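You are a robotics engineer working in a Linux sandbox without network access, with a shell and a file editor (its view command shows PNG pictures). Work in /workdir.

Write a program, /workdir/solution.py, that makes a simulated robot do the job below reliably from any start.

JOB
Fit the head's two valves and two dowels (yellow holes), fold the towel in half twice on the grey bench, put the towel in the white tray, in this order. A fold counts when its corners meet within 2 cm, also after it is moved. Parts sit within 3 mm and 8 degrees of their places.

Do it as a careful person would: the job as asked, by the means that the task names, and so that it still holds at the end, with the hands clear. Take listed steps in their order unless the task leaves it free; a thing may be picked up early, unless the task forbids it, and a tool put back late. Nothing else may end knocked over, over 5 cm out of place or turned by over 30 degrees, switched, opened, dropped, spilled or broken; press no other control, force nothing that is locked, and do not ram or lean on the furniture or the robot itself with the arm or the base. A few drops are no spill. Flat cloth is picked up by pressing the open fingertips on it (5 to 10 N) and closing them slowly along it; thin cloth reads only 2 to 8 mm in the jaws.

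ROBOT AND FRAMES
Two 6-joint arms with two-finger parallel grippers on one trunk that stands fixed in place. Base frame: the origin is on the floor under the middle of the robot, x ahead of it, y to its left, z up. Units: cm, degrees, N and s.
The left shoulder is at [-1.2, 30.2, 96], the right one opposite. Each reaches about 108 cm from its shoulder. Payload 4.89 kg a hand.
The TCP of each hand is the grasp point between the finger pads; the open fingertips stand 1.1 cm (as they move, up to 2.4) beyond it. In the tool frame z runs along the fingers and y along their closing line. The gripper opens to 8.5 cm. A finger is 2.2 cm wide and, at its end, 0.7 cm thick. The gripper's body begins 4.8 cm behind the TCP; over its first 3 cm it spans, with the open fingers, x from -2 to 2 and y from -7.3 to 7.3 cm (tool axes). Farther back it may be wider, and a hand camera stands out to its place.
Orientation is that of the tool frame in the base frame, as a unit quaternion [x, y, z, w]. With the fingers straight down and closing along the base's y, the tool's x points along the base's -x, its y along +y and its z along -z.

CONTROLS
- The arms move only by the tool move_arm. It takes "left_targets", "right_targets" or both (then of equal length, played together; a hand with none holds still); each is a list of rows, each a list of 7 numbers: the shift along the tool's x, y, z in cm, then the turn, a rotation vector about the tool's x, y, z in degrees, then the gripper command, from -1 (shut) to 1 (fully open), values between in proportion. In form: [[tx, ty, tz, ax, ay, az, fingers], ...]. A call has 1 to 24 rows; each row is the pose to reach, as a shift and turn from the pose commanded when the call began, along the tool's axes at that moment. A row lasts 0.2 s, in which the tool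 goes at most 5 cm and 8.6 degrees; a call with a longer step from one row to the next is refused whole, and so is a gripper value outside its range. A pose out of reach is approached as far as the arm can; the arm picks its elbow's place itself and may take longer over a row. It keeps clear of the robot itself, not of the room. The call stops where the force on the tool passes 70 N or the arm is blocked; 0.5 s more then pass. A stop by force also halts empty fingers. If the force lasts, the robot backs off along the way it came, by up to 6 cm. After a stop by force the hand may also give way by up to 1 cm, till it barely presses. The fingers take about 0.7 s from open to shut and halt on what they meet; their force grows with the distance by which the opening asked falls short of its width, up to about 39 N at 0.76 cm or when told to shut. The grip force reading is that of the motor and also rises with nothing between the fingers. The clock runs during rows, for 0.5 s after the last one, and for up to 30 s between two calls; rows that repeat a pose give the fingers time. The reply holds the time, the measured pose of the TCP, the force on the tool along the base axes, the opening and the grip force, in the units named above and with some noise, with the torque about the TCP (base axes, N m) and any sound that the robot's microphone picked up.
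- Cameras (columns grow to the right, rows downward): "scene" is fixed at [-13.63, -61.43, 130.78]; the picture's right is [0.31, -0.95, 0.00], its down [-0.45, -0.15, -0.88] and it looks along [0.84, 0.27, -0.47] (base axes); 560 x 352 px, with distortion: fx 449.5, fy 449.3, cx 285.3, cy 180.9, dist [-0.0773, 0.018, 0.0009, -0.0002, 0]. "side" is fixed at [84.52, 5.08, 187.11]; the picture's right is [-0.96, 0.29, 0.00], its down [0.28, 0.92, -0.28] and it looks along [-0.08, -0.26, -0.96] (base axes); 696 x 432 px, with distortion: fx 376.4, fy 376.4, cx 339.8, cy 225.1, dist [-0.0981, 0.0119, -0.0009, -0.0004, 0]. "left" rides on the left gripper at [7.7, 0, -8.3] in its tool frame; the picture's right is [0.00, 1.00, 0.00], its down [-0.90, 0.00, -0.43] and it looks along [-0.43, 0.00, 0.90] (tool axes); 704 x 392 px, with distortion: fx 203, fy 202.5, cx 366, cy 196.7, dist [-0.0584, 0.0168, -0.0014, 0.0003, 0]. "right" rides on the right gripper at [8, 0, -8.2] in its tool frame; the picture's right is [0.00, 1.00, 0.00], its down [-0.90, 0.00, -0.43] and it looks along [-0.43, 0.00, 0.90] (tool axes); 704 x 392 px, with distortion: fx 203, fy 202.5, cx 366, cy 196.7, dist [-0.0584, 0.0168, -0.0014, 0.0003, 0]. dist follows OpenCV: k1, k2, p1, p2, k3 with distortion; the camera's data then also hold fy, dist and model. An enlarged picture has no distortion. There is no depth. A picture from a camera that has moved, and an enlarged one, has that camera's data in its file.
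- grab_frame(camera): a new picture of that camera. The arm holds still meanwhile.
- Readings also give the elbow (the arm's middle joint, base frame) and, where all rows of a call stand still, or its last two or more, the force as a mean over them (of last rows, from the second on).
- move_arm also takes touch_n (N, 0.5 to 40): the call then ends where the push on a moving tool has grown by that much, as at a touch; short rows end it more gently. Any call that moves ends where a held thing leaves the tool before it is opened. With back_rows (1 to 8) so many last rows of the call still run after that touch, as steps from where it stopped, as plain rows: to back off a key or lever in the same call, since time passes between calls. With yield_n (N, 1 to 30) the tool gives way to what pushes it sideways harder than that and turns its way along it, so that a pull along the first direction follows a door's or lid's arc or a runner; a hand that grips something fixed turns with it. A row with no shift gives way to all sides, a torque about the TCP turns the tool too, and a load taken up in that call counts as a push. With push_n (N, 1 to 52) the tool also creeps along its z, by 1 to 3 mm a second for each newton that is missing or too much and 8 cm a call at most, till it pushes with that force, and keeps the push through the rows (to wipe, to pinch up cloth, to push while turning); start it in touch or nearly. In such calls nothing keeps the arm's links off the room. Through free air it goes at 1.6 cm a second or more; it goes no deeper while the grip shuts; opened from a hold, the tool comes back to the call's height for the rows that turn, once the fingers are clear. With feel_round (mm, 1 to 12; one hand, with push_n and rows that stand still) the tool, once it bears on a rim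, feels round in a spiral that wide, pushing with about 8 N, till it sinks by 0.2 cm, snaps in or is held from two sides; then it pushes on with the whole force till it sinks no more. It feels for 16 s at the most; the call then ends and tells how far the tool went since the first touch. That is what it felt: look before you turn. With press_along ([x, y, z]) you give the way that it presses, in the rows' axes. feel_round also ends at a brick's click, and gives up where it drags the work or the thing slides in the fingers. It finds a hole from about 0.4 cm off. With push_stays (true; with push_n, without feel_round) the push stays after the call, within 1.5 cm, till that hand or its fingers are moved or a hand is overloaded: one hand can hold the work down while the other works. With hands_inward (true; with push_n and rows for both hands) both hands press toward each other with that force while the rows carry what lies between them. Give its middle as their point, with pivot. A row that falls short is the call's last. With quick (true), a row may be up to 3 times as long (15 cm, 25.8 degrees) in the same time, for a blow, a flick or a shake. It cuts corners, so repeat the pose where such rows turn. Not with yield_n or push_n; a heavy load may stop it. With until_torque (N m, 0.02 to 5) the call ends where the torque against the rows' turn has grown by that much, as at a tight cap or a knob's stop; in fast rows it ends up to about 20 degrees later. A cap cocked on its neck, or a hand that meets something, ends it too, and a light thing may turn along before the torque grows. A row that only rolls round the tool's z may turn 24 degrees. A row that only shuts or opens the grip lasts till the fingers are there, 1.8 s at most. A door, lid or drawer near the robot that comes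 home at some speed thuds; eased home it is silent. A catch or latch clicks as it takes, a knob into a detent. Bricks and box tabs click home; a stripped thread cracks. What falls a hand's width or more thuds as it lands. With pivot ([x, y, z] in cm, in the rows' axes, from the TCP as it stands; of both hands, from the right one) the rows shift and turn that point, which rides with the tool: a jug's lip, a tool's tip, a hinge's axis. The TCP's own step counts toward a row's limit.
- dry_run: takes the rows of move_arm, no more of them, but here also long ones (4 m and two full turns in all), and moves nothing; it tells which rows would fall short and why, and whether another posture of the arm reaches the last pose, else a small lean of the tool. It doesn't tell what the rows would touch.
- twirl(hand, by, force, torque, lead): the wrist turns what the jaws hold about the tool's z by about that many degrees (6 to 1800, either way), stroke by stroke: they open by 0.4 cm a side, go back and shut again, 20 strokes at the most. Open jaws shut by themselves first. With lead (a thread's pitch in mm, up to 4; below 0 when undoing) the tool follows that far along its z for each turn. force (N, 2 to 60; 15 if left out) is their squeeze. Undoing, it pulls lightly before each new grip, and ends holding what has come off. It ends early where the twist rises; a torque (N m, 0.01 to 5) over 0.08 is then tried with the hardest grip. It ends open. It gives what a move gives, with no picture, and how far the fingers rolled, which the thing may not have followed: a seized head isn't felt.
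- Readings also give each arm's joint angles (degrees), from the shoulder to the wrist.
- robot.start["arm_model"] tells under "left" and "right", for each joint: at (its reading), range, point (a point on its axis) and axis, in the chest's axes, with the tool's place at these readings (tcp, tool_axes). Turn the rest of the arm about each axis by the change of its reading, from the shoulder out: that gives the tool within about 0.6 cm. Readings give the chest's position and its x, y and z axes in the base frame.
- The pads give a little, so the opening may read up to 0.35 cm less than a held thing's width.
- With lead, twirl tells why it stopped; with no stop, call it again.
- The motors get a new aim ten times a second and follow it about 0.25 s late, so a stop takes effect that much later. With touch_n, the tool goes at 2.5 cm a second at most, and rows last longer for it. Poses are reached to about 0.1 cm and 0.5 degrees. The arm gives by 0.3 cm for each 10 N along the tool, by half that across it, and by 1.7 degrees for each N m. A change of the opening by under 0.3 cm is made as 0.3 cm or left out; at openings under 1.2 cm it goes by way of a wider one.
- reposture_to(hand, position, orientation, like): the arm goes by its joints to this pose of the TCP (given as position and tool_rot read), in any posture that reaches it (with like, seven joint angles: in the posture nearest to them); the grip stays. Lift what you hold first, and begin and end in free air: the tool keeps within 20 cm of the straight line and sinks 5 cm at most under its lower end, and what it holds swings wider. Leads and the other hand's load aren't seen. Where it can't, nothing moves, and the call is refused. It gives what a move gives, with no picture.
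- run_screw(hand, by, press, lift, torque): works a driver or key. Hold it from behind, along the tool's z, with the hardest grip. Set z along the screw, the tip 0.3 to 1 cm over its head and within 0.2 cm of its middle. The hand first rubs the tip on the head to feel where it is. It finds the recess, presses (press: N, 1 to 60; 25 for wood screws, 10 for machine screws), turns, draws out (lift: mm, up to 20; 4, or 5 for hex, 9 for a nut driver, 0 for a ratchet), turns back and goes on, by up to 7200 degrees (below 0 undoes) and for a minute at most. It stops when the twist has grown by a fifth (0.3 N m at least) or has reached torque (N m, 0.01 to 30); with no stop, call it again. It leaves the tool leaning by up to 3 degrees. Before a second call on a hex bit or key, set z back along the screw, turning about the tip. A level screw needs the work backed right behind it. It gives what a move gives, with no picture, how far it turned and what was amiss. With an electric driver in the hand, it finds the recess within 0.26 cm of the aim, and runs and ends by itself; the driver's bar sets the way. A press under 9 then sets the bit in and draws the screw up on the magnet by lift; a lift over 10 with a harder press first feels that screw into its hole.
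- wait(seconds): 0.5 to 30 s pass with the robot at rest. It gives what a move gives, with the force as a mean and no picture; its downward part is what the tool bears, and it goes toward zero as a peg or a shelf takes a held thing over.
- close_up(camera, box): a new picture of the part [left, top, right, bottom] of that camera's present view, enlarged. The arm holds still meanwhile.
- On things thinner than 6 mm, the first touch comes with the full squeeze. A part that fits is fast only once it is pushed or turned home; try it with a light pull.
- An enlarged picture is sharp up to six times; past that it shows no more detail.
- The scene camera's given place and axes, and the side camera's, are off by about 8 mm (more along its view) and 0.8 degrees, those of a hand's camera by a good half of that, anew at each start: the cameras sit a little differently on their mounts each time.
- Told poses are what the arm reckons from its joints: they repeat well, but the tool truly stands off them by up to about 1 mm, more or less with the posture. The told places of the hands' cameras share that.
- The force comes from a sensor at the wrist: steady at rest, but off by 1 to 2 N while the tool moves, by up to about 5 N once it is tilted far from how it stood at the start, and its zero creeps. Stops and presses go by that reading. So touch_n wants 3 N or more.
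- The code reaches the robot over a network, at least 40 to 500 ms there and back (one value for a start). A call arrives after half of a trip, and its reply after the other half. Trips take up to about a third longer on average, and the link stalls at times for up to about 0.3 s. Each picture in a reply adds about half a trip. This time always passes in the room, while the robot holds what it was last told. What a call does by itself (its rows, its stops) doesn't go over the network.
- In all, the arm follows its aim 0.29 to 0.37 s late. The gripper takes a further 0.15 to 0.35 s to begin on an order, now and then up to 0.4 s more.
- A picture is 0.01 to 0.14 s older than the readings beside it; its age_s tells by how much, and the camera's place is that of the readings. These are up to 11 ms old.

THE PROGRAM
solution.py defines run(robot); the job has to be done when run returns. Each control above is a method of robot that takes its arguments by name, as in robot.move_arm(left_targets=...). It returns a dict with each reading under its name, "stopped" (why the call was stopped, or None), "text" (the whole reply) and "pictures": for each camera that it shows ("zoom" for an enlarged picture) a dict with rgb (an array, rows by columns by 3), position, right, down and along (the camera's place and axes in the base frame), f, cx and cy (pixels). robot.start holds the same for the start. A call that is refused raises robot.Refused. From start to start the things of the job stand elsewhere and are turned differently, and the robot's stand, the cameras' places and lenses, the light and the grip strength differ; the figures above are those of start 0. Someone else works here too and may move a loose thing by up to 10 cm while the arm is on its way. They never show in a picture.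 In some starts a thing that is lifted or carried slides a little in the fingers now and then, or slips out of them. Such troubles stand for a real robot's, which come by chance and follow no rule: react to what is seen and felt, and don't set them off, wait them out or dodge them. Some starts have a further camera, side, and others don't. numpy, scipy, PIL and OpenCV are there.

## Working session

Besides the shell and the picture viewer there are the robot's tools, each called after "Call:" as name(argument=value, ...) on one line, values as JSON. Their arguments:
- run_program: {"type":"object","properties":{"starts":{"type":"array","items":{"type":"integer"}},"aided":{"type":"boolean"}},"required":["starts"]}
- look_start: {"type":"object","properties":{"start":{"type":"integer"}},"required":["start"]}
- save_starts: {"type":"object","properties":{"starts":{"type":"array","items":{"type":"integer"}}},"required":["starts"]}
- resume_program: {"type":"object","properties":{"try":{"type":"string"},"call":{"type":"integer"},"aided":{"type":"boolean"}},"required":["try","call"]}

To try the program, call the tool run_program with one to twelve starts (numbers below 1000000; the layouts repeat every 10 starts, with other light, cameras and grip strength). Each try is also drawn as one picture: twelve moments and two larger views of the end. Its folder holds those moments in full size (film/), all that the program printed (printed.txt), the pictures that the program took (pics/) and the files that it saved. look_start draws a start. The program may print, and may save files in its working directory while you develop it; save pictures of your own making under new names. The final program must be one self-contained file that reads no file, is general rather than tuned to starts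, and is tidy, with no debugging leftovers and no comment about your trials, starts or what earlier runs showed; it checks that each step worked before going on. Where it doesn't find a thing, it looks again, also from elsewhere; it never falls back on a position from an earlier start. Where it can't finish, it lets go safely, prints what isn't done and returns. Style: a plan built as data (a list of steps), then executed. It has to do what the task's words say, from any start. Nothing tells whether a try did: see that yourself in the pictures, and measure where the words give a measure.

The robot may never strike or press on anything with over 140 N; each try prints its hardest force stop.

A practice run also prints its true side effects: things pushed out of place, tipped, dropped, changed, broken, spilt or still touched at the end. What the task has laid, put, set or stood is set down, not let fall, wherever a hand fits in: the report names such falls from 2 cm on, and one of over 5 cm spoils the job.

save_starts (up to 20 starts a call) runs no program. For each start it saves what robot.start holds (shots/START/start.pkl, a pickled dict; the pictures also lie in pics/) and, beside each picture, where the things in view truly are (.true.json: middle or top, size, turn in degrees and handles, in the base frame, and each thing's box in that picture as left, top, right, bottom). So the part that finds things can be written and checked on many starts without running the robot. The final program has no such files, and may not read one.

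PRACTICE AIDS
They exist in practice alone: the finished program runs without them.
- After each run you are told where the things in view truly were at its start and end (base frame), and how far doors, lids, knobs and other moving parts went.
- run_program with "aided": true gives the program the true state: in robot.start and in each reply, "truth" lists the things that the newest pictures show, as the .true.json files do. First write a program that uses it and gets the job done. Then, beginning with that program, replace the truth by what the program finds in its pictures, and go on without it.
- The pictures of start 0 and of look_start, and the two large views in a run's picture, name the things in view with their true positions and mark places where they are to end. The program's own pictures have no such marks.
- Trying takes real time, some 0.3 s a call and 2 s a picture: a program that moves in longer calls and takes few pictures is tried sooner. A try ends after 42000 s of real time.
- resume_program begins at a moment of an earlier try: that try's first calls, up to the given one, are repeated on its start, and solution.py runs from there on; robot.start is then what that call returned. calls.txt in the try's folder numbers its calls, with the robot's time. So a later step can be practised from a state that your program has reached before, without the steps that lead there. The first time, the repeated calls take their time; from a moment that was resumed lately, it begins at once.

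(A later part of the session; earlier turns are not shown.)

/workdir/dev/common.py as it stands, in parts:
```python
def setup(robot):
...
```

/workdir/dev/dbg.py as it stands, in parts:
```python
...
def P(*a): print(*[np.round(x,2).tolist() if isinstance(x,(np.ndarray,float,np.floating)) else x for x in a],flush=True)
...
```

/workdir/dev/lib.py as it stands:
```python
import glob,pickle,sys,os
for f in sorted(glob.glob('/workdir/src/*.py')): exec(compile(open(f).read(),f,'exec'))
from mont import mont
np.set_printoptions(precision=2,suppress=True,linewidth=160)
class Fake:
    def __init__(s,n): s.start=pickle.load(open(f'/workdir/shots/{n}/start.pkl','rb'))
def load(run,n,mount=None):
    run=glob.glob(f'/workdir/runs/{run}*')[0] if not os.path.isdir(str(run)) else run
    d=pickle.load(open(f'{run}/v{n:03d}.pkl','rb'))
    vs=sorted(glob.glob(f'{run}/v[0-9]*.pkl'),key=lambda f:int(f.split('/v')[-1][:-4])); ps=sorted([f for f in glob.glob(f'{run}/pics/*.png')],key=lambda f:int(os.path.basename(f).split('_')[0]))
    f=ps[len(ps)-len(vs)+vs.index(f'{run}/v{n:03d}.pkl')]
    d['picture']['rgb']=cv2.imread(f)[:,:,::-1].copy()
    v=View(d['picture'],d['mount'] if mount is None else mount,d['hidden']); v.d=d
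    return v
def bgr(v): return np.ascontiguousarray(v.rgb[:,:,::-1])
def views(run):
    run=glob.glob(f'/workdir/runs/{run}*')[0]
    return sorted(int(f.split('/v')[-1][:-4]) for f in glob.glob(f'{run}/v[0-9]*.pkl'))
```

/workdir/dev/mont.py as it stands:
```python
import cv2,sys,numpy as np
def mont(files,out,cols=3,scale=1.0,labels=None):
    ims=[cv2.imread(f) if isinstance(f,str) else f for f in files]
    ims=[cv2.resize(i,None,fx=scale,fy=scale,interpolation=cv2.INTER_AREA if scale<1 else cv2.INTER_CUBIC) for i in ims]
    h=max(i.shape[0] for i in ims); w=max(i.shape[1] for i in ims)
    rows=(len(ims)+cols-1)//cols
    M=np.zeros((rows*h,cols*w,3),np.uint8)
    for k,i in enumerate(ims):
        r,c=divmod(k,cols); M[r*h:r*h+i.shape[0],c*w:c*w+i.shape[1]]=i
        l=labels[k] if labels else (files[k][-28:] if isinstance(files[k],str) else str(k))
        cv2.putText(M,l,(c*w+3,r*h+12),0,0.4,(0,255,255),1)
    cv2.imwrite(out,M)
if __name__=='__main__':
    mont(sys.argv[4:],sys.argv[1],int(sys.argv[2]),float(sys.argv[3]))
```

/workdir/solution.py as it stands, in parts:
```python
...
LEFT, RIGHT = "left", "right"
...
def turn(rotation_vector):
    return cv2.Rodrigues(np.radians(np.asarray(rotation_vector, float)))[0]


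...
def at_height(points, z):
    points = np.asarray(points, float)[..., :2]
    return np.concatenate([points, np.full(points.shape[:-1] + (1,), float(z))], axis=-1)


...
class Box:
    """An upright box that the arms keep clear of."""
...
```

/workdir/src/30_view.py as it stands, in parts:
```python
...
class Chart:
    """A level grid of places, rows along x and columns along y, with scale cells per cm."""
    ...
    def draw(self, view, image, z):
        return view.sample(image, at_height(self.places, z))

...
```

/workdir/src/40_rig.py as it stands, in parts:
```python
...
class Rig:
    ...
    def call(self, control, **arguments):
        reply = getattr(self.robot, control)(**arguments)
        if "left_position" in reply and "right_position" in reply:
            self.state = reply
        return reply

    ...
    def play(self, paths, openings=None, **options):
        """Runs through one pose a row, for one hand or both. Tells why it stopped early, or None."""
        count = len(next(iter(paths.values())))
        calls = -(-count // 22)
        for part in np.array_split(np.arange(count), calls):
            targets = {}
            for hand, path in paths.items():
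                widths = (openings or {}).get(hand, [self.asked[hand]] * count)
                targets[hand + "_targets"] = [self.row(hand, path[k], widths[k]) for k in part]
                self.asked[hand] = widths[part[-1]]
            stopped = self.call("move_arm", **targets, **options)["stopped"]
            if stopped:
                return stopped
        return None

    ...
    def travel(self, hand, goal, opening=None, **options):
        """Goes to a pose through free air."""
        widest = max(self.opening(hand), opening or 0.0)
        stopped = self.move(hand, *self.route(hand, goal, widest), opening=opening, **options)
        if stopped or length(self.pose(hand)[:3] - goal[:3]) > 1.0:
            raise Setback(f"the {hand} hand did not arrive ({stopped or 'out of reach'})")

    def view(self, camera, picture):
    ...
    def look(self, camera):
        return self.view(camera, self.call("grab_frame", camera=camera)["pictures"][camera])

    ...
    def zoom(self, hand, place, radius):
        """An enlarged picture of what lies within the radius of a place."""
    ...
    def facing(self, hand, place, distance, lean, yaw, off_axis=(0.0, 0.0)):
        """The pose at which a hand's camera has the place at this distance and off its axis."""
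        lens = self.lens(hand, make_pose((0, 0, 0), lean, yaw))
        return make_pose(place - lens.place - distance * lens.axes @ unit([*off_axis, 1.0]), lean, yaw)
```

View /tmp/m.png

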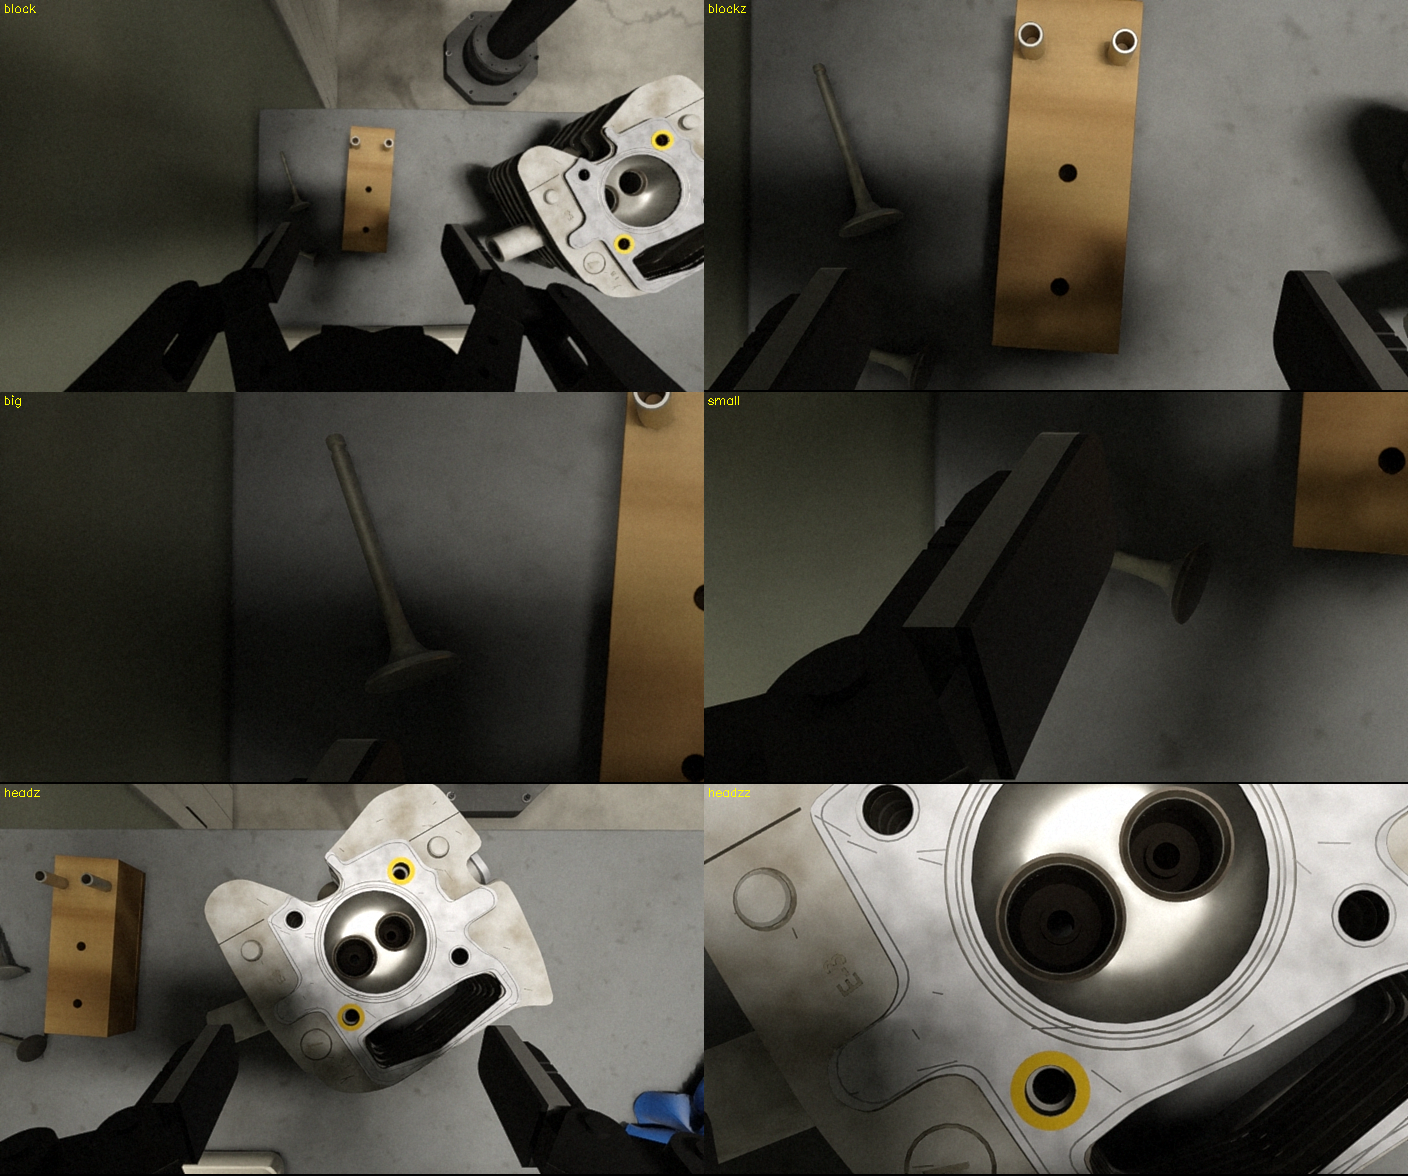

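```bash
cd /workdir && python3 - <<'E'
import re
s=open('src/40_rig.py').read()
s=s.replace('''            stopped = self.call("move_arm", **targets, **options)["stopped"]
''','''            reply = self.call("move_arm", **targets, **options)
            stopped = reply["stopped"] or next((key for key in reply if "out of reach" in key), None)
''')
open('src/40_rig.py','w').write(s)
E
cat > dev/e13.py <<'E'
def run(robot):
    rig=setup(robot)
    def shot(h,pose,box=None):
        try: rig.travel(h,np.array(pose,float),opening=0.0)
        except Setback as e: P('skip',e); return False
        if box: rig.view(h,rig.call('close_up',camera=h,box=box)['pictures']['zoom'])
        return True
    B=[160,10,572,240]
    for pose in [(58,-52,104,15,0,0),(72,-64,103,5,-5,0),(76,-42,105,10,0,0),(84,-55,101,15,0,-80),(88,-60,98,20,0,0),(66,-56,101,0,0,-90)]:
        if shot(RIGHT,pose,B): P('survey',rig.ncall,pose)
    T={}
    for p in [(72,-55,110,5,0,0)]:
        shot(RIGHT,p); rig.look(RIGHT); T.update({t['name']:t for t in rig.truth}); P('wide',rig.ncall)
    t=T['scraped cylinder head']; rig.obstacles['head']=Box(t['centre'],t['size'],t['yaw'])
    dirF=t['yaw']+125.4; O=at_height(np.array(t['centre'])-turn([0,0,dirF])@[1.36,-0.51,0],83)
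    for name in ('big lapped valve','small lapped valve','valve block'):
        if name not in T: P('missing',name); continue
        c=np.array(T[name]['centre'])
        for lean,yaw,off in [((15,-10),0,(0,0)),((0,-20),-80,(0,0)),((40,0),0,(0,0))]:
            if shot(RIGHT,rig.facing(RIGHT,c,30,lean,yaw,off)): rig.zoom(RIGHT,c,5.5 if 'lapped' in name else 8); P(name,rig.ncall)
    for d,lean,yaw,off in [(19,(25,0),0,(0,-0.2)),(28,(25,0),0,(0,-0.2)),(20,(25,0),0,(0.6,-0.3)),(20,(25,0),0,(-0.6,-0.3)),(20,(5,15),70,(0,-0.2)),(20,(-5,5),140,(0,-0.2)),(20,(5,-15),-70,(0,-0.2)),(20,(-5,-10),-130,(0,-0.2))]:
        if shot(RIGHT,rig.facing(RIGHT,O,d,lean,yaw,off)): rig.zoom(RIGHT,O,6.2); P('head',rig.ncall)
    if shot(LEFT,(72,-5,108,15,0,0),B): P('towel',rig.ncall)
    P('time',rig.state['time_s'])
E
cat > build.sh <<'E'
#!/bin/sh
# build.sh        -> final program;  build.sh eN -> experiment with hooks
cd /workdir
if [ -z "$1" ]; then cat src/*.py > solution.py; else cat src/*.py dev/dbg.py dev/common.py dev/$1.py > solution.py; fi
python3 -m py_compile solution.py
E
chmod +x build.sh; ./build.sh e13
```

```text
(no output)
```

Call:
run_program(starts=[0,1,2,3,4,5,6,7,8,9], aided=true)

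```text
start 0: the program ran to its end; ended at 63 s after 43 calls; force stops 0; side effects: none; picture: runs/015_start0/film.png
truly, at the start (base frame, cm): scraped cylinder head middle [69.5, -38.2, 78.0], turned -144.0 degrees; big lapped valve middle [66.7, -69.8, 73.8], turned 112.0 degrees; small lapped valve middle [75.7, -69.7, 73.7], turned 166.0 degrees; dowel sleeve middle [63.4, -57.9, 77.6], turned -94.0 degrees; dowel sleeve middle [63.1, -61.3, 77.6], turned -94.0 degrees; towel middle [84.3, -5.0, 74.8], its own corners [[82.3, -8.0, 73.1], [85.6, -15.5, 75.6], [96.4, -8.4, 73.1], [78.0, 8.6, 73.1]], 30% lying open; grey bench top [83.4, -28.8, 73.0], turned -90.0 degrees; white tray top [96.5, -58.4, 73.4], turned -89.0 degrees; valve block middle [68.0, -59.9, 75.2], turned -94.0 degrees
truly, at the end (base frame, cm): scraped cylinder head middle [69.5, -38.2, 78.0], turned -144.0 degrees; big lapped valve middle [66.7, -69.8, 73.8], turned 112.0 degrees; small lapped valve middle [75.7, -69.7, 73.7], turned 166.0 degrees; dowel sleeve middle [63.4, -57.9, 77.6], turned -94.0 degrees; dowel sleeve middle [63.1, -61.3, 77.6], turned -94.0 degrees; towel middle [84.3, -5.0, 74.8], its own corners [[82.3, -8.0, 73.1], [85.6, -15.5, 75.6], [96.4, -8.4, 73.1], [78.0, 8.6, 73.1]], 30% lying open; grey bench top [83.4, -28.8, 73.0], turned -90.0 degrees; white tray top [96.5, -58.4, 73.4], turned -89.0 degrees; valve block middle [68.0, -59.9, 75.2], turned -94.0 degrees; white tray middle [96.5, -58.4, 74.4], turned -89.0 degrees; duct tape middle [88.4, 35.6, 112.1], turned -91.0 degrees
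survey 2 (58, -52, 104, 15, 0, 0)
skip the right hand has no room at [ 72. -64. 103.]
survey 4 (76, -42, 105, 10, 0, 0)
survey 6 (84, -55, 101, 15, 0, -80)
survey 8 (88, -60, 98, 20, 0, 0)
survey 10 (66, -56, 101, 0, 0, -90)
wide 12
big lapped valve 14
big lapped valve 16
skip the right hand has no room at [ 52. -70.  83.]
small lapped valve 18
small lapped valve 20
skip the right hand has no room at [ 61. -70.  83.]
valve block 22
valve block 24
skip the right hand has no room at [ 54. -60.  85.]
head 26
head 28
head 30
head 32
head 34
head 36
head 39
head 41
towel 43
time 63.1

start 1: the program ran to its end; ended at 64 s after 45 calls; force stops 0; side effects: none; picture: runs/015_start1/film.png
truly, at the start (base frame, cm): scraped cylinder head middle [69.0, -43.2, 78.0], turned 30.0 degrees; big lapped valve middle [77.9, -66.5, 73.8], turned 117.0 degrees; small lapped valve middle [64.7, -70.2, 73.7], turned 1.0 degrees; dowel sleeve middle [63.5, -61.9, 77.6], turned -124.0 degrees; dowel sleeve middle [61.6, -64.7, 77.6], turned -124.0 degrees; towel middle [80.6, -11.6, 74.8], its own corners [[75.5, -13.7, 73.1], [86.4, -21.8, 76.5], [88.4, -14.0, 73.1], [75.3, 2.6, 73.1]], 31% lying open; grey bench top [83.4, -28.8, 73.0], turned -90.0 degrees; white tray top [96.6, -51.7, 73.4], turned -88.0 degrees; valve block middle [66.5, -66.1, 75.2], turned -124.0 degrees
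truly, at the end (base frame, cm): scraped cylinder head middle [69.0, -43.2, 78.0], turned 30.0 degrees; big lapped valve middle [77.9, -66.5, 73.8], turned 117.0 degrees; small lapped valve middle [64.7, -70.2, 73.7], turned 1.0 degrees; dowel sleeve middle [63.5, -61.9, 77.6], turned -124.0 degrees; dowel sleeve middle [61.6, -64.7, 77.6], turned -124.0 degrees; towel middle [80.6, -11.6, 74.8], its own corners [[75.5, -13.7, 73.1], [86.4, -21.8, 76.5], [88.4, -14.0, 73.1], [75.3, 2.6, 73.1]], 31% lying open; grey bench top [83.4, -28.8, 73.0], turned -90.0 degrees; white tray top [96.6, -51.7, 73.4], turned -88.0 degrees; valve block middle [66.5, -66.1, 75.2], turned -124.0 degrees; white tray middle [96.6, -51.7, 74.4], turned -88.0 degrees; duct tape middle [88.4, 35.6, 112.1], turned -91.0 degrees
survey 2 (58, -52, 104, 15, 0, 0)
skip the right hand has no room at [ 72. -64. 103.]
survey 4 (76, -42, 105, 10, 0, 0)
survey 6 (84, -55, 101, 15, 0, -80)
survey 8 (88, -60, 98, 20, 0, 0)
survey 10 (66, -56, 101, 0, 0, -90)
wide 12
big lapped valve 14
big lapped valve 16
skip the right hand has no room at [ 63. -67.  83.]
small lapped valve 18
small lapped valve 20
skip the right hand has no room at [ 50. -70.  83.]
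valve block 22
valve block 24
valve block 26
head 28
head 30
head 32
head 34
head 36
head 38
head 41
head 43
towel 45
time 64.3

start 2: the program ran to its end; ended at 75 s after 45 calls; force stops 0; side effects: none; picture: runs/015_start2/film.png
truly, at the start (base frame, cm): scraped cylinder head middle [67.6, -44.4, 78.0], turned 116.0 degrees; big lapped valve middle [80.9, -67.0, 73.8], turned -42.0 degrees; small lapped valve middle [57.9, -70.1, 73.4], turned 103.0 degrees; dowel sleeve middle [69.0, -61.5, 77.6], turned -89.0 degrees; dowel sleeve middle [69.1, -64.9, 77.6], turned -89.0 degrees; towel middle [80.0, -12.6, 75.0], its own corners [[78.7, -17.0, 73.1], [86.2, -21.5, 74.8], [89.7, -5.8, 73.1], [68.3, 0.0, 73.1]], 33% lying open; grey bench top [83.4, -28.8, 73.0], turned -90.0 degrees; white tray top [95.7, -53.8, 73.4], turned -90.0 degrees; valve block middle [73.8, -63.1, 75.2], turned -89.0 degrees
truly, at the end (base frame, cm): scraped cylinder head middle [67.6, -44.4, 78.0], turned 116.0 degrees; big lapped valve middle [80.9, -67.0, 73.8], turned -42.0 degrees; small lapped valve middle [57.9, -70.1, 73.4], turned 103.0 degrees; dowel sleeve middle [69.0, -61.5, 77.6], turned -89.0 degrees; dowel sleeve middle [69.1, -64.9, 77.6], turned -89.0 degrees; towel middle [80.0, -12.6, 75.0], its own corners [[78.7, -17.0, 73.1], [86.2, -21.5, 74.8], [89.7, -5.8, 73.1], [68.3, 0.0, 73.1]], 33% lying open; grey bench top [83.4, -28.8, 73.0], turned -90.0 degrees; white tray top [95.7, -53.8, 73.4], turned -90.0 degrees; valve block middle [73.8, -63.1, 75.2], turned -89.0 degrees; white tray middle [95.7, -53.8, 74.4], turned -90.0 degrees; duct tape middle [88.4, 35.6, 112.1], turned -91.0 degrees
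survey 2 (58, -52, 104, 15, 0, 0)
skip the right hand has no room at [ 72. -64. 103.]
survey 4 (76, -42, 105, 10, 0, 0)
survey 6 (84, -55, 101, 15, 0, -80)
survey 8 (88, -60, 98, 20, 0, 0)
survey 10 (66, -56, 101, 0, 0, -90)
wide 12
big lapped valve 14
big lapped valve 16
skip the right hand has no room at [ 66. -67.  83.]
small lapped valve 18
small lapped valve 20
skip the right hand has no room at [ 43. -70.  83.]
valve block 22
valve block 24
valve block 26
head 28
head 30
head 32
head 34
head 36
head 38
head 41
head 43
towel 45
time 74.7

start 3: the program ran to its end; ended at 61 s after 43 calls; force stops 0; side effects: none; picture: runs/015_start3/film.png
truly, at the start (base frame, cm): scraped cylinder head middle [72.7, -37.9, 78.0], turned -70.0 degrees; big lapped valve middle [72.6, -72.2, 73.8], turned -55.0 degrees; small lapped valve middle [71.4, -58.5, 73.7], turned 133.0 degrees; dowel sleeve middle [61.5, -53.4, 77.6], turned -90.0 degrees; dowel sleeve middle [61.5, -56.8, 77.6], turned -90.0 degrees; towel middle [77.8, -14.3, 74.7], its own corners [[75.9, -19.8, 73.1], [87.4, -20.1, 76.1], [87.9, -2.1, 73.5], [63.0, -10.3, 73.1]], 34% lying open; grey bench top [83.5, -28.8, 73.0], turned -90.0 degrees; white tray top [95.7, -53.8, 73.4], turned -90.0 degrees; valve block middle [66.3, -55.1, 75.2], turned -90.0 degrees
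truly, at the end (base frame, cm): scraped cylinder head middle [72.7, -37.9, 78.0], turned -70.0 degrees; big lapped valve middle [72.6, -72.2, 73.8], turned -55.0 degrees; small lapped valve middle [71.4, -58.5, 73.7], turned 133.0 degrees; dowel sleeve middle [61.5, -53.4, 77.6], turned -90.0 degrees; dowel sleeve middle [61.5, -56.8, 77.6], turned -90.0 degrees; towel middle [77.8, -14.3, 74.7], its own corners [[75.9, -19.8, 73.1], [87.4, -20.1, 76.1], [87.9, -2.1, 73.5], [63.0, -10.3, 73.1]], 34% lying open; grey bench top [83.5, -28.8, 73.0], turned -90.0 degrees; white tray top [95.7, -53.8, 73.4], turned -90.0 degrees; valve block middle [66.3, -55.1, 75.2], turned -90.0 degrees; white tray middle [95.7, -53.8, 74.4], turned -90.0 degrees; duct tape middle [88.4, 35.6, 112.1], turned -91.0 degrees
survey 2 (58, -52, 104, 15, 0, 0)
skip the right hand has no room at [ 72. -64. 103.]
survey 4 (76, -42, 105, 10, 0, 0)
survey 6 (84, -55, 101, 15, 0, -80)
survey 8 (88, -60, 98, 20, 0, 0)
survey 10 (66, -56, 101, 0, 0, -90)
wide 12
skip the right hand has no room at [ 63. -70.  88.]
big lapped valve 14
skip the right hand has no room at [ 58. -72.  83.]
small lapped valve 16
small lapped valve 18
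small lapped valve 20
valve block 22
valve block 24
skip the right hand has no room at [ 52. -55.  84.]
head 26
head 28
head 30
head 32
head 34
head 36
head 39
head 41
towel 43
time 60.8

start 4: the program ran to its end; ended at 76 s after 47 calls; force stops 0; side effects: none; picture: runs/015_start4/film.png
truly, at the start (base frame, cm): scraped cylinder head middle [68.7, -32.7, 78.0], turned 25.0 degrees; big lapped valve middle [78.5, -69.7, 73.8], turned 129.0 degrees; small lapped valve middle [70.9, -66.8, 73.7], turned -114.0 degrees; dowel sleeve middle [66.5, -54.1, 77.6], turned -72.0 degrees; dowel sleeve middle [67.5, -57.3, 77.6], turned -72.0 degrees; towel middle [80.1, -4.1, 75.0], its own corners [[80.7, -8.8, 73.1], [91.7, -9.0, 76.1], [86.3, 2.3, 73.1], [65.4, 0.1, 73.1]], 32% lying open; grey bench top [83.4, -28.8, 73.0], turned -90.0 degrees; white tray top [96.7, -55.9, 73.4], turned -91.0 degrees; valve block middle [71.6, -54.3, 75.2], turned -72.0 degrees
truly, at the end (base frame, cm): scraped cylinder head middle [68.7, -32.7, 78.0], turned 25.0 degrees; big lapped valve middle [78.5, -69.7, 73.8], turned 129.0 degrees; small lapped valve middle [70.9, -66.8, 73.7], turned -114.0 degrees; dowel sleeve middle [66.5, -54.1, 77.6], turned -72.0 degrees; dowel sleeve middle [67.5, -57.3, 77.6], turned -72.0 degrees; towel middle [80.1, -4.1, 75.0], its own corners [[80.7, -8.8, 73.1], [91.7, -9.0, 76.1], [86.3, 2.3, 73.1], [65.4, 0.1, 73.1]], 32% lying open; grey bench top [83.4, -28.8, 73.0], turned -90.0 degrees; white tray top [96.7, -55.9, 73.4], turned -91.0 degrees; valve block middle [71.6, -54.3, 75.2], turned -72.0 degrees; white tray middle [96.7, -55.9, 74.4], turned -91.0 degrees; duct tape middle [88.4, 35.6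, 112.1], turned -91.0 degrees
survey 2 (58, -52, 104, 15, 0, 0)
skip the right hand has no room at [ 72. -64. 103.]
survey 4 (76, -42, 105, 10, 0, 0)
survey 6 (84, -55, 101, 15, 0, -80)
survey 8 (88, -60, 98, 20, 0, 0)
survey 10 (66, -56, 101, 0, 0, -90)
wide 12
big lapped valve 14
big lapped valve 16
skip the right hand has no room at [ 64. -70.  83.]
small lapped valve 18
small lapped valve 20
small lapped valve 22
valve block 24
valve block 26
valve block 28
head 30
head 32
head 34
head 36
head 38
head 40
head 43
head 45
towel 47
time 76.1

start 5: the program ran to its end; ended at 63 s after 43 calls; force stops 0; side effects: none; picture: runs/015_start5/film.png
truly, at the start (base frame, cm): scraped cylinder head middle [75.7, -48.3, 78.0], turned -90.0 degrees; big lapped valve middle [60.9, -47.3, 73.8], turned -162.0 degrees; small lapped valve middle [92.4, -68.5, 73.7], turned -175.0 degrees; dowel sleeve middle [64.6, -63.1, 77.6], turned -101.0 degrees; dowel sleeve middle [63.9, -66.5, 77.6], turned -101.0 degrees; towel middle [83.0, -3.6, 74.7], its own corners [[80.9, -6.7, 73.1], [88.9, -13.1, 75.4], [98.5, -2.0, 73.2], [74.7, 9.6, 73.1]], 31% lying open; grey bench top [83.4, -28.8, 73.0], turned -90.0 degrees; white tray top [95.9, -47.5, 73.4], turned -90.0 degrees; valve block middle [69.0, -65.7, 75.2], turned -101.0 degrees
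truly, at the end (base frame, cm): scraped cylinder head middle [75.7, -48.3, 78.0], turned -90.0 degrees; big lapped valve middle [60.9, -47.3, 73.8], turned -162.0 degrees; small lapped valve middle [92.4, -68.5, 73.7], turned -175.0 degrees; dowel sleeve middle [64.6, -63.1, 77.6], turned -101.0 degrees; dowel sleeve middle [63.9, -66.5, 77.6], turned -101.0 degrees; towel middle [83.0, -3.6, 74.7], its own corners [[80.9, -6.7, 73.1], [88.9, -13.1, 75.4], [98.5, -2.0, 73.2], [74.7, 9.6, 73.1]], 31% lying open; grey bench top [83.4, -28.8, 73.0], turned -90.0 degrees; white tray top [95.9, -47.5, 73.4], turned -90.0 degrees; valve block middle [69.0, -65.7, 75.2], turned -101.0 degrees; white tray middle [95.9, -47.5, 74.4], turned -90.0 degrees; duct tape middle [88.4, 35.6, 112.1], turned -91.0 degrees
survey 2 (58, -52, 104, 15, 0, 0)
skip the right hand has no room at [ 72. -64. 103.]
survey 4 (76, -42, 105, 10, 0, 0)
survey 6 (84, -55, 101, 15, 0, -80)
survey 8 (88, -60, 98, 20, 0, 0)
survey 10 (66, -56, 101, 0, 0, -90)
wide 12
big lapped valve 14
big lapped valve 16
skip the right hand has no room at [ 46. -47.  83.]
skip the right hand has no room at [ 83. -66.  88.]
small lapped valve 18
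skip the right hand has no room at [ 78. -69.  83.]
valve block 20
valve block 22
valve block 24
head 26
head 28
head 30
head 32
head 34
head 36
head 39
head 41
towel 43
time 62.6

start 6: the program ran to its end; ended at 66 s after 47 calls; force stops 0; side effects: none; picture: runs/015_start6/film.png
truly, at the start (base frame, cm): scraped cylinder head middle [70.4, -42.0, 78.0], turned -14.0 degrees; big lapped valve middle [76.3, -59.1, 73.8], turned -70.0 degrees; small lapped valve middle [62.7, -59.8, 73.7], turned 86.0 degrees; dowel sleeve middle [68.7, -65.1, 77.6], turned -93.0 degrees; dowel sleeve middle [68.5, -68.5, 77.6], turned -93.0 degrees; towel middle [76.1, -12.8, 74.9], its own corners [[75.7, -16.2, 73.1], [83.9, -20.7, 75.8], [84.2, -5.9, 73.1], [63.2, -5.2, 73.1]], 29% lying open; grey bench top [83.5, -28.8, 73.0], turned -90.0 degrees; white tray top [94.6, -52.8, 73.4], turned -91.0 degrees
truly, at the end (base frame, cm): scraped cylinder head middle [70.4, -42.0, 78.0], turned -14.0 degrees; big lapped valve middle [76.3, -59.1, 73.8], turned -70.0 degrees; small lapped valve middle [62.7, -59.8, 73.7], turned 86.0 degrees; dowel sleeve middle [68.7, -65.1, 77.6], turned -93.0 degrees; dowel sleeve middle [68.5, -68.5, 77.6], turned -93.0 degrees; towel middle [76.1, -12.8, 74.9], its own corners [[75.7, -16.2, 73.1], [83.9, -20.7, 75.8], [84.2, -5.9, 73.1], [63.2, -5.2, 73.1]], 29% lying open; grey bench top [83.5, -28.8, 73.0], turned -90.0 degrees; white tray top [94.6, -52.8, 73.4], turned -91.0 degrees; valve block middle [73.4, -67.1, 75.2], turned -93.0 degrees; white tray middle [94.6, -52.8, 74.4], turned -91.0 degrees; duct tape middle [88.4, 35.6, 112.1], turned -91.0 degrees
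survey 2 (58, -52, 104, 15, 0, 0)
skip the right hand has no room at [ 72. -64. 103.]
survey 4 (76, -42, 105, 10, 0, 0)
survey 6 (84, -55, 101, 15, 0, -80)
survey 8 (88, -60, 98, 20, 0, 0)
survey 10 (66, -56, 101, 0, 0, -90)
wide 12
big lapped valve 14
big lapped valve 16
big lapped valve 18
small lapped valve 20
small lapped valve 22
skip the right hand has no room at [ 48. -60.  83.]
valve block 24
valve block 26
valve block 28
head 30
head 32
head 34
head 36
head 38
head 40
head 43
head 45
towel 47
time 66.1

start 7: the program ran to its end; ended at 71 s after 47 calls; force stops 0; side effects: none; picture: runs/015_start7/film.png
truly, at the start (base frame, cm): scraped cylinder head middle [69.0, -36.9, 78.0], turned 57.0 degrees; big lapped valve middle [82.4, -61.4, 73.8], turned 4.0 degrees; small lapped valve middle [69.1, -55.0, 73.7], turned -34.0 degrees; dowel sleeve middle [64.0, -64.8, 77.6], turned -79.0 degrees; dowel sleeve middle [64.6, -68.1, 77.6], turned -79.0 degrees; towel middle [85.4, -5.6, 74.7], its own corners [[84.4, -10.0, 73.1], [90.6, -15.5, 75.3], [91.8, -2.9, 73.4], [73.1, 5.1, 73.1]], 33% lying open; grey bench top [83.4, -28.8, 73.0], turned -90.0 degrees; white tray top [97.1, -55.2, 73.4], turned -90.0 degrees
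truly, at the end (base frame, cm): scraped cylinder head middle [69.0, -36.9, 78.0], turned 57.0 degrees; big lapped valve middle [82.4, -61.4, 73.8], turned 4.0 degrees; small lapped valve middle [69.1, -55.0, 73.7], turned -34.0 degrees; dowel sleeve middle [64.0, -64.8, 77.6], turned -79.0 degrees; dowel sleeve middle [64.6, -68.1, 77.6], turned -79.0 degrees; towel middle [85.4, -5.6, 74.7], its own corners [[84.4, -10.0, 73.1], [90.6, -15.5, 75.3], [91.8, -2.9, 73.4], [73.1, 5.1, 73.1]], 33% lying open; grey bench top [83.4, -28.8, 73.0], turned -90.0 degrees; white tray top [97.1, -55.2, 73.4], turned -90.0 degrees; valve block middle [69.0, -65.6, 75.2], turned -79.0 degrees; white tray middle [97.1, -55.2, 74.4], turned -90.0 degrees
survey 2 (58, -52, 104, 15, 0, 0)
skip the right hand has no room at [ 72. -64. 103.]
survey 4 (76, -42, 105, 10, 0, 0)
survey 6 (84, -55, 101, 15, 0, -80)
survey 8 (88, -60, 98, 20, 0, 0)
survey 10 (66, -56, 101, 0, 0, -90)
wide 12
big lapped valve 14
big lapped valve 16
big lapped valve 18
small lapped valve 20
small lapped valve 22
skip the right hand has no room at [ 55. -55.  83.]
valve block 24
valve block 26
valve block 28
head 30
head 32
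head 34
head 36
head 38
head 40
head 43
head 45
towel 47
time 70.9

start 8: the program ran to its end; ended at 68 s after 45 calls; force stops 0; side effects: none; picture: runs/015_start8/film.png
truly, at the start (base frame, cm): scraped cylinder head middle [71.2, -43.4, 78.0], turned -162.0 degrees; big lapped valve middle [63.7, -71.4, 73.8], turned 120.0 degrees; small lapped valve middle [57.3, -61.9, 73.3], turned 70.0 degrees; dowel sleeve middle [71.7, -60.0, 77.6], turned -95.0 degrees; dowel sleeve middle [71.4, -63.4, 77.6], turned -95.0 degrees; towel middle [72.9, -8.4, 74.8], its own corners [[71.3, -12.4, 73.1], [81.4, -16.8, 75.7], [85.6, -1.4, 73.1], [61.6, 1.9, 73.1]], 33% lying open; grey bench top [83.4, -28.8, 73.0], turned -90.0 degrees; white tray top [96.8, -51.6, 73.4], turned -92.0 degrees
truly, at the end (base frame, cm): scraped cylinder head middle [71.2, -43.4, 78.0], turned -162.0 degrees; big lapped valve middle [63.7, -71.4, 73.8], turned 120.0 degrees; small lapped valve middle [57.3, -61.9, 73.3], turned 70.0 degrees; dowel sleeve middle [71.7, -60.0, 77.6], turned -95.0 degrees; dowel sleeve middle [71.4, -63.4, 77.6], turned -95.0 degrees; towel middle [72.9, -8.4, 74.8], its own corners [[71.3, -12.4, 73.1], [81.4, -16.8, 75.7], [85.6, -1.4, 73.1], [61.6, 1.9, 73.1]], 33% lying open; grey bench top [83.4, -28.8, 73.0], turned -90.0 degrees; white tray top [96.8, -51.6, 73.4], turned -92.0 degrees; valve block middle [76.3, -62.2, 75.2], turned -95.0 degrees; white tray middle [96.8, -51.6, 74.4], turned -92.0 degrees; duct tape middle [88.4, 35.6, 112.1], turned -91.0 degrees
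survey 2 (58, -52, 104, 15, 0, 0)
skip the right hand has no room at [ 72. -64. 103.]
survey 4 (76, -42, 105, 10, 0, 0)
survey 6 (84, -55, 101, 15, 0, -80)
survey 8 (88, -60, 98, 20, 0, 0)
survey 10 (66, -56, 101, 0, 0, -90)
wide 12
big lapped valve 14
big lapped valve 16
skip the right hand has no room at [ 49. -71.  83.]
small lapped valve 18
small lapped valve 20
skip the right hand has no room at [ 43. -62.  82.]
valve block 22
valve block 24
valve block 26
head 28
head 30
head 32
head 34
head 36
head 38
head 41
head 43
towel 45
time 67.9

start 9: the program ran to its end; ended at 68 s after 47 calls; force stops 0; side effects: none; picture: runs/015_start9/film.png
truly, at the start (base frame, cm): scraped cylinder head middle [68.0, -43.0, 78.0], turned 64.0 degrees; big lapped valve middle [67.8, -70.5, 73.8], turned -82.0 degrees; small lapped valve middle [78.0, -64.7, 73.7], turned 173.0 degrees; dowel sleeve middle [64.4, -61.2, 77.6], turned -82.0 degrees; dowel sleeve middle [64.8, -64.6, 77.6], turned -82.0 degrees; towel middle [79.3, -6.9, 74.7], its own corners [[78.3, -9.4, 73.1], [84.6, -16.0, 75.9], [92.5, -3.9, 73.1], [70.6, 5.3, 73.1]], 31% lying open; grey bench top [83.4, -28.8, 73.0], turned -90.0 degrees; white tray top [96.1, -48.6, 73.4], turned -89.0 degrees; valve block middle [69.3, -62.3, 75.2], turned -82.0 degrees
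truly, at the end (base frame, cm): scraped cylinder head middle [68.0, -43.0, 78.0], turned 64.0 degrees; big lapped valve middle [67.8, -70.5, 73.8], turned -82.0 degrees; small lapped valve middle [78.0, -64.7, 73.7], turned 173.0 degrees; dowel sleeve middle [64.4, -61.2, 77.6], turned -82.0 degrees; dowel sleeve middle [64.8, -64.6, 77.6], turned -82.0 degrees; towel middle [79.3, -6.9, 74.7], its own corners [[78.3, -9.4, 73.1], [84.6, -16.0, 75.9], [92.5, -3.9, 73.1], [70.6, 5.3, 73.1]], 31% lying open; grey bench top [83.4, -28.8, 73.0], turned -90.0 degrees; white tray top [96.1, -48.6, 73.4], turned -89.0 degrees; valve block middle [69.3, -62.3, 75.2], turned -82.0 degrees; white tray middle [96.1, -48.6, 74.4], turned -89.0 degrees; duct tape middle [88.4, 35.6, 112.1], turned -91.0 degrees
survey 2 (58, -52, 104, 15, 0, 0)
skip the right hand has no room at [ 72. -64. 103.]
survey 4 (76, -42, 105, 10, 0, 0)
survey 6 (84, -55, 101, 15, 0, -80)
survey 8 (88, -60, 98, 20, 0, 0)
survey 10 (66, -56, 101, 0, 0, -90)
wide 12
big lapped valve 14
big lapped valve 16
skip the right hand has no room at [ 53. -70.  83.]
small lapped valve 18
small lapped valve 20
small lapped valve 22
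valve block 24
valve block 26
valve block 28
head 30
head 32
head 34
head 36
head 38
head 40
head 43
head 45
towel 47
time 68.1
```

```bash
cd /workdir && python3 dev/mont.py /tmp/m.png 2 1.0 runs/015_start1/pics/00[2468]_zoom.png runs/015_start1/pics/010_zoom.png runs/015_start1/pics/012_right.png; ls runs/015_start1/pics | head -30
```

```text
000_left.json
000_left.png
000_right.json
000_right.png
000_scene.json
000_scene.png
000_side.json
000_side.png
002_zoom.json
002_zoom.png
004_zoom.json
004_zoom.png
007_zoom.json
007_zoom.png
009_zoom.json
009_zoom.png
012_zoom.json
012_zoom.png
014_right.json
014_right.png
017_zoom.json
017_zoom.png
019_zoom.json
019_zoom.png
022_zoom.json
022_zoom.png
024_zoom.json
024_zoom.png
027_zoom.json
027_zoom.png[ WARN:0@0.040] global loadsave.cpp:275 findDecoder imread_('runs/015_start1/pics/010_zoom.png'): can't open/read file: check file path/integrity
[ WARN:0@0.040] global loadsave.cpp:275 findDecoder imread_('runs/015_start1/pics/012_right.png'): can't open/read file: check file path/integrity
Traceback (most recent call last):
  File "/workdir/dev/mont.py", line 14, in <module>
    mont(sys.argv[4:],sys.argv[1],int(sys.argv[2]),float(sys.argv[3]))
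    ~~~~^^^^^^^^^^^^^^^^^^^^^^^^^^^^^^^^^^^^^^^^^^^^^^^^^^^^^^^^^^^^^^
  File "/workdir/dev/mont.py", line 4, in mont
    ims=[cv2.resize(i,None,fx=scale,fy=scale,interpolation=cv2.INTER_AREA if scale<1 else cv2.INTER_CUBIC) for i in ims]
         ~~~~~~~~~~^^^^^^^^^^^^^^^^^^^^^^^^^^^^^^^^^^^^^^^^^^^^^^^^^^^^^^^^^^^^^^^^^^^^^^^^^^^^^^^^^^^^^^^
cv2.error: OpenCV(4.12.0) /io/opencv/modules/imgproc/src/resize.cpp:4208: error: (-215:Assertion failed) !ssize.empty() in function 'resize'
```

View /tmp/m.png

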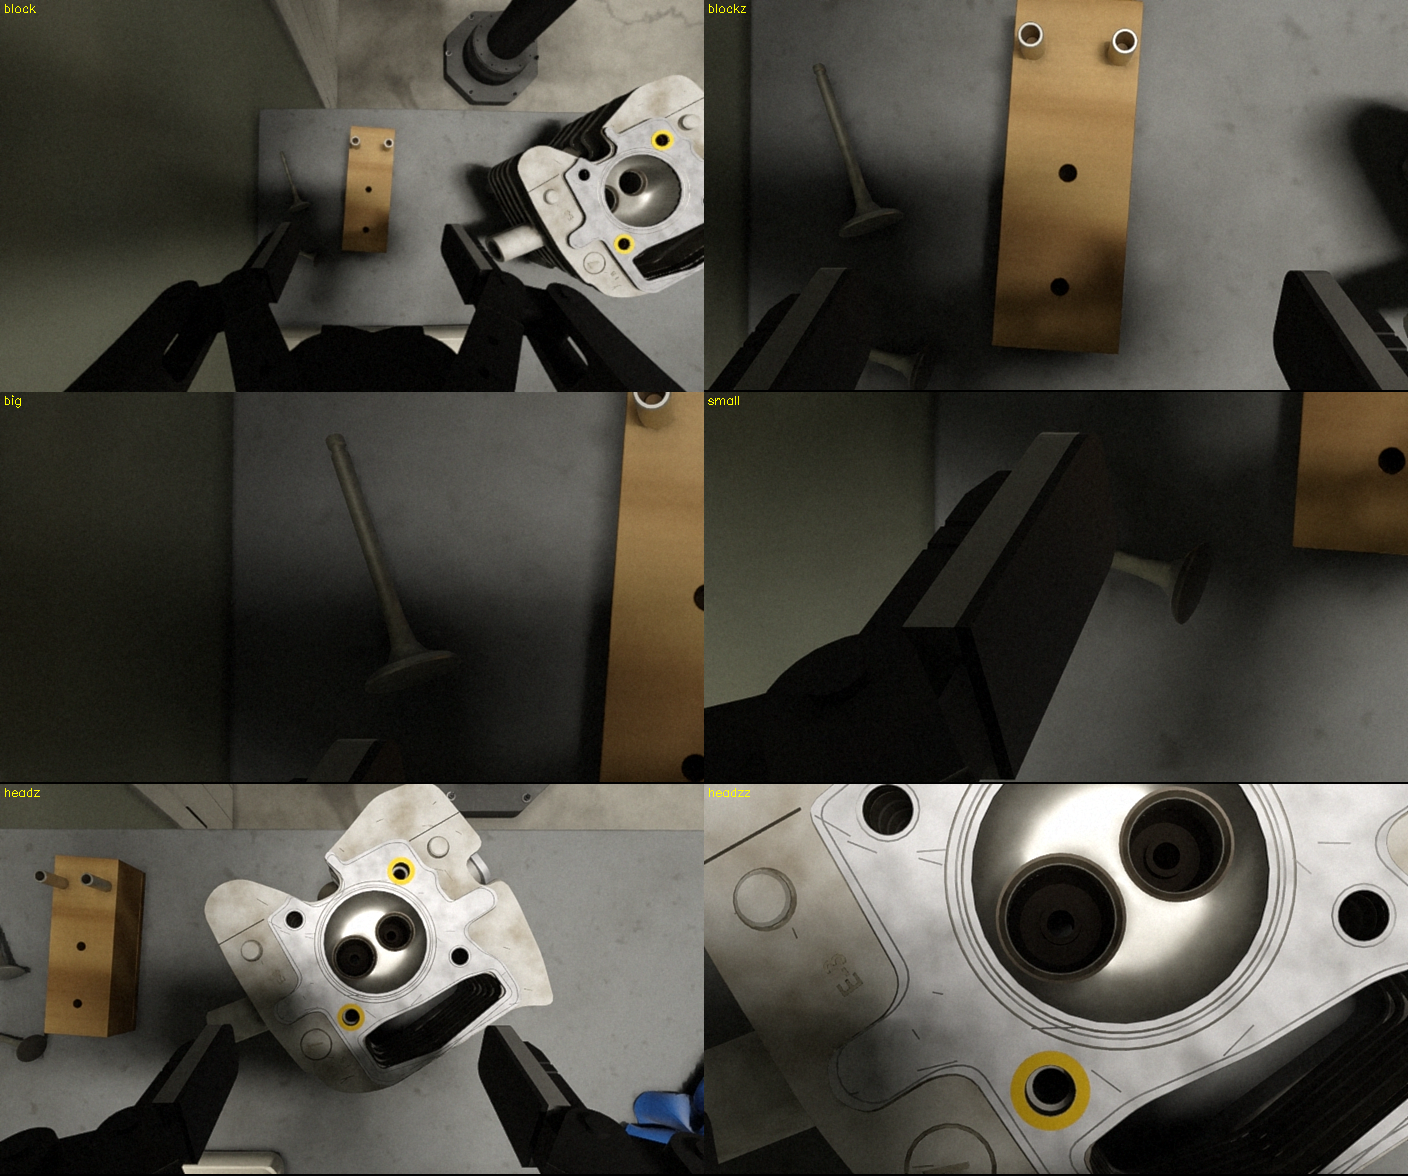

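```bash
cd /workdir && cat > dev/show.py <<'E'
import sys; sys.path.insert(0,'/workdir/dev')
from lib import *
# show.py cols scale run:n,n,n run:n ...   (n=all for all)
ims=[];labs=[]
if os.path.exists('/tmp/m.png'): os.remove('/tmp/m.png')
for a in sys.argv[3:]:
    run,ns=a.split(':')
    vs=views(run)
    for n in (vs if ns=='all' else [vs[int(k)] if int(k)<0 else int(k) for k in ns.split(',')]):
        im=bgr(load(run,n))
        if os.environ.get('G'): im=(255*(im/255.)**float(os.environ['G'])).astype(np.uint8)
        ims.append(im); labs.append(f'{run}:{n}')
mont(ims,'/tmp/m.png',int(sys.argv[1]),float(sys.argv[2]),labs)
E
python3 dev/show.py 2 1.0 015_start1:2,4,6,8,10,12
```

```text
(no output)
```

View /tmp/m.png

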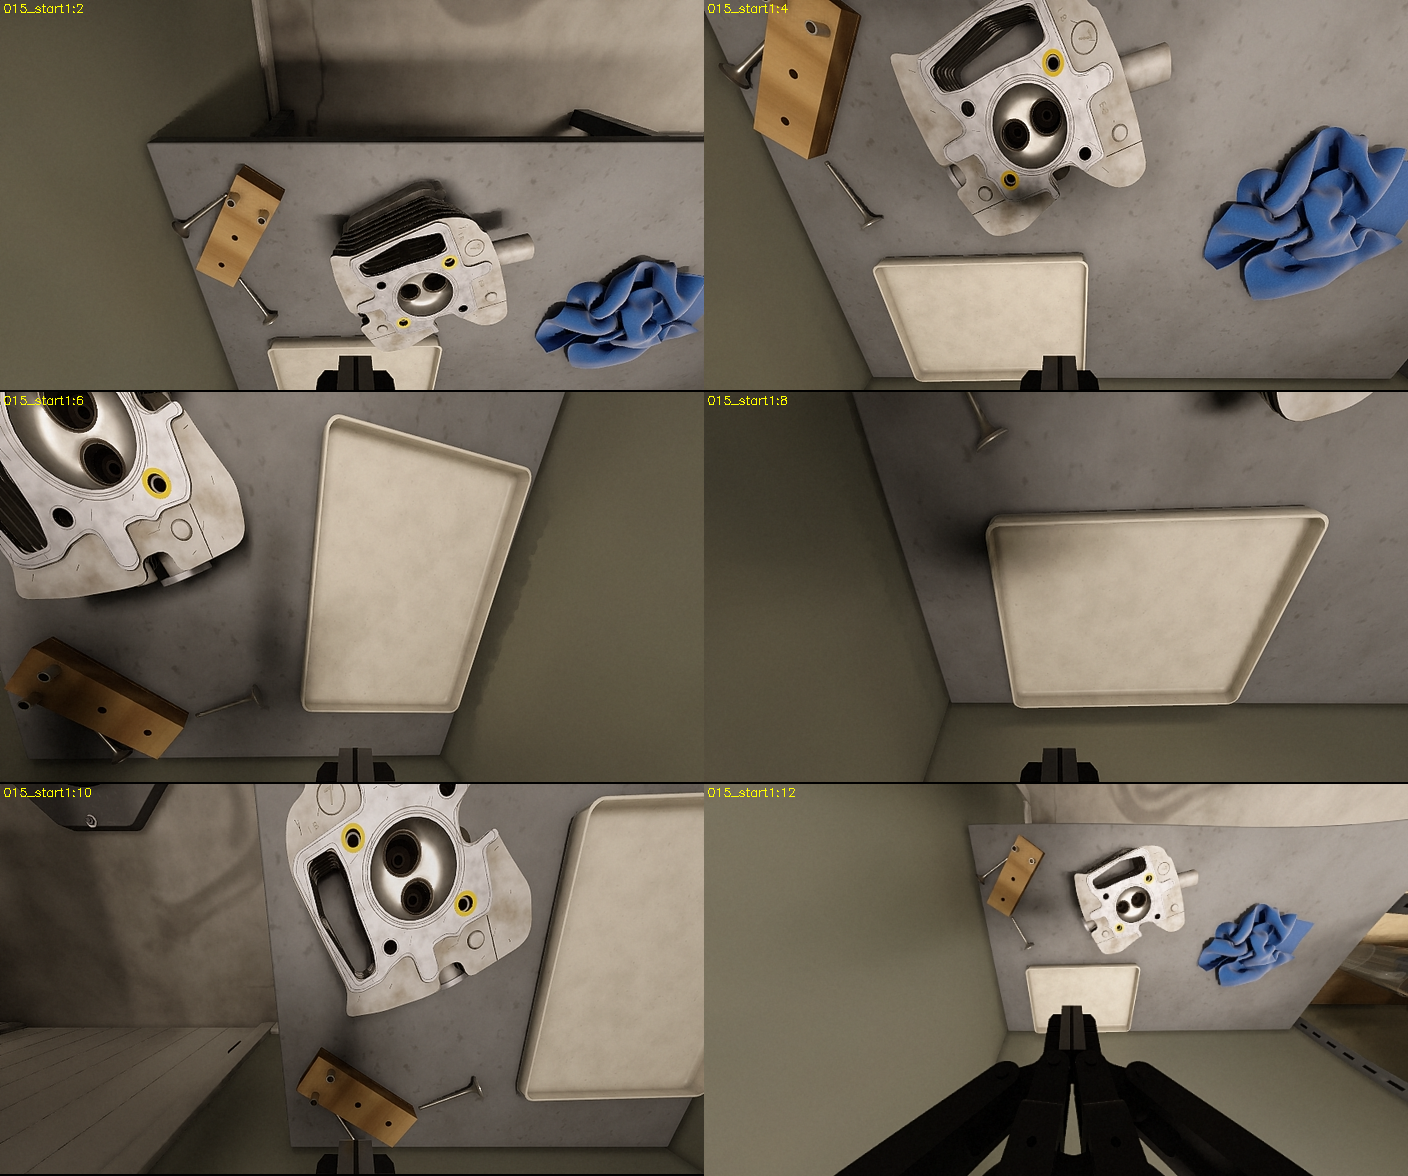

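```bash
cd /workdir && cat > /tmp/a.py <<'E'
import sys; sys.path.insert(0,'/workdir/dev')
from lib import *
ch=Chart((52,-77),(98,-42),10)
ims=[]
for s in range(10):
    v=load(f'015_start{s}',2); ims.append(ch.draw(v,bgr(v),73.7))
mont(ims,'/tmp/m.png',5,1.0)
E
python3 /tmp/a.py
```

```text
(no output)
```

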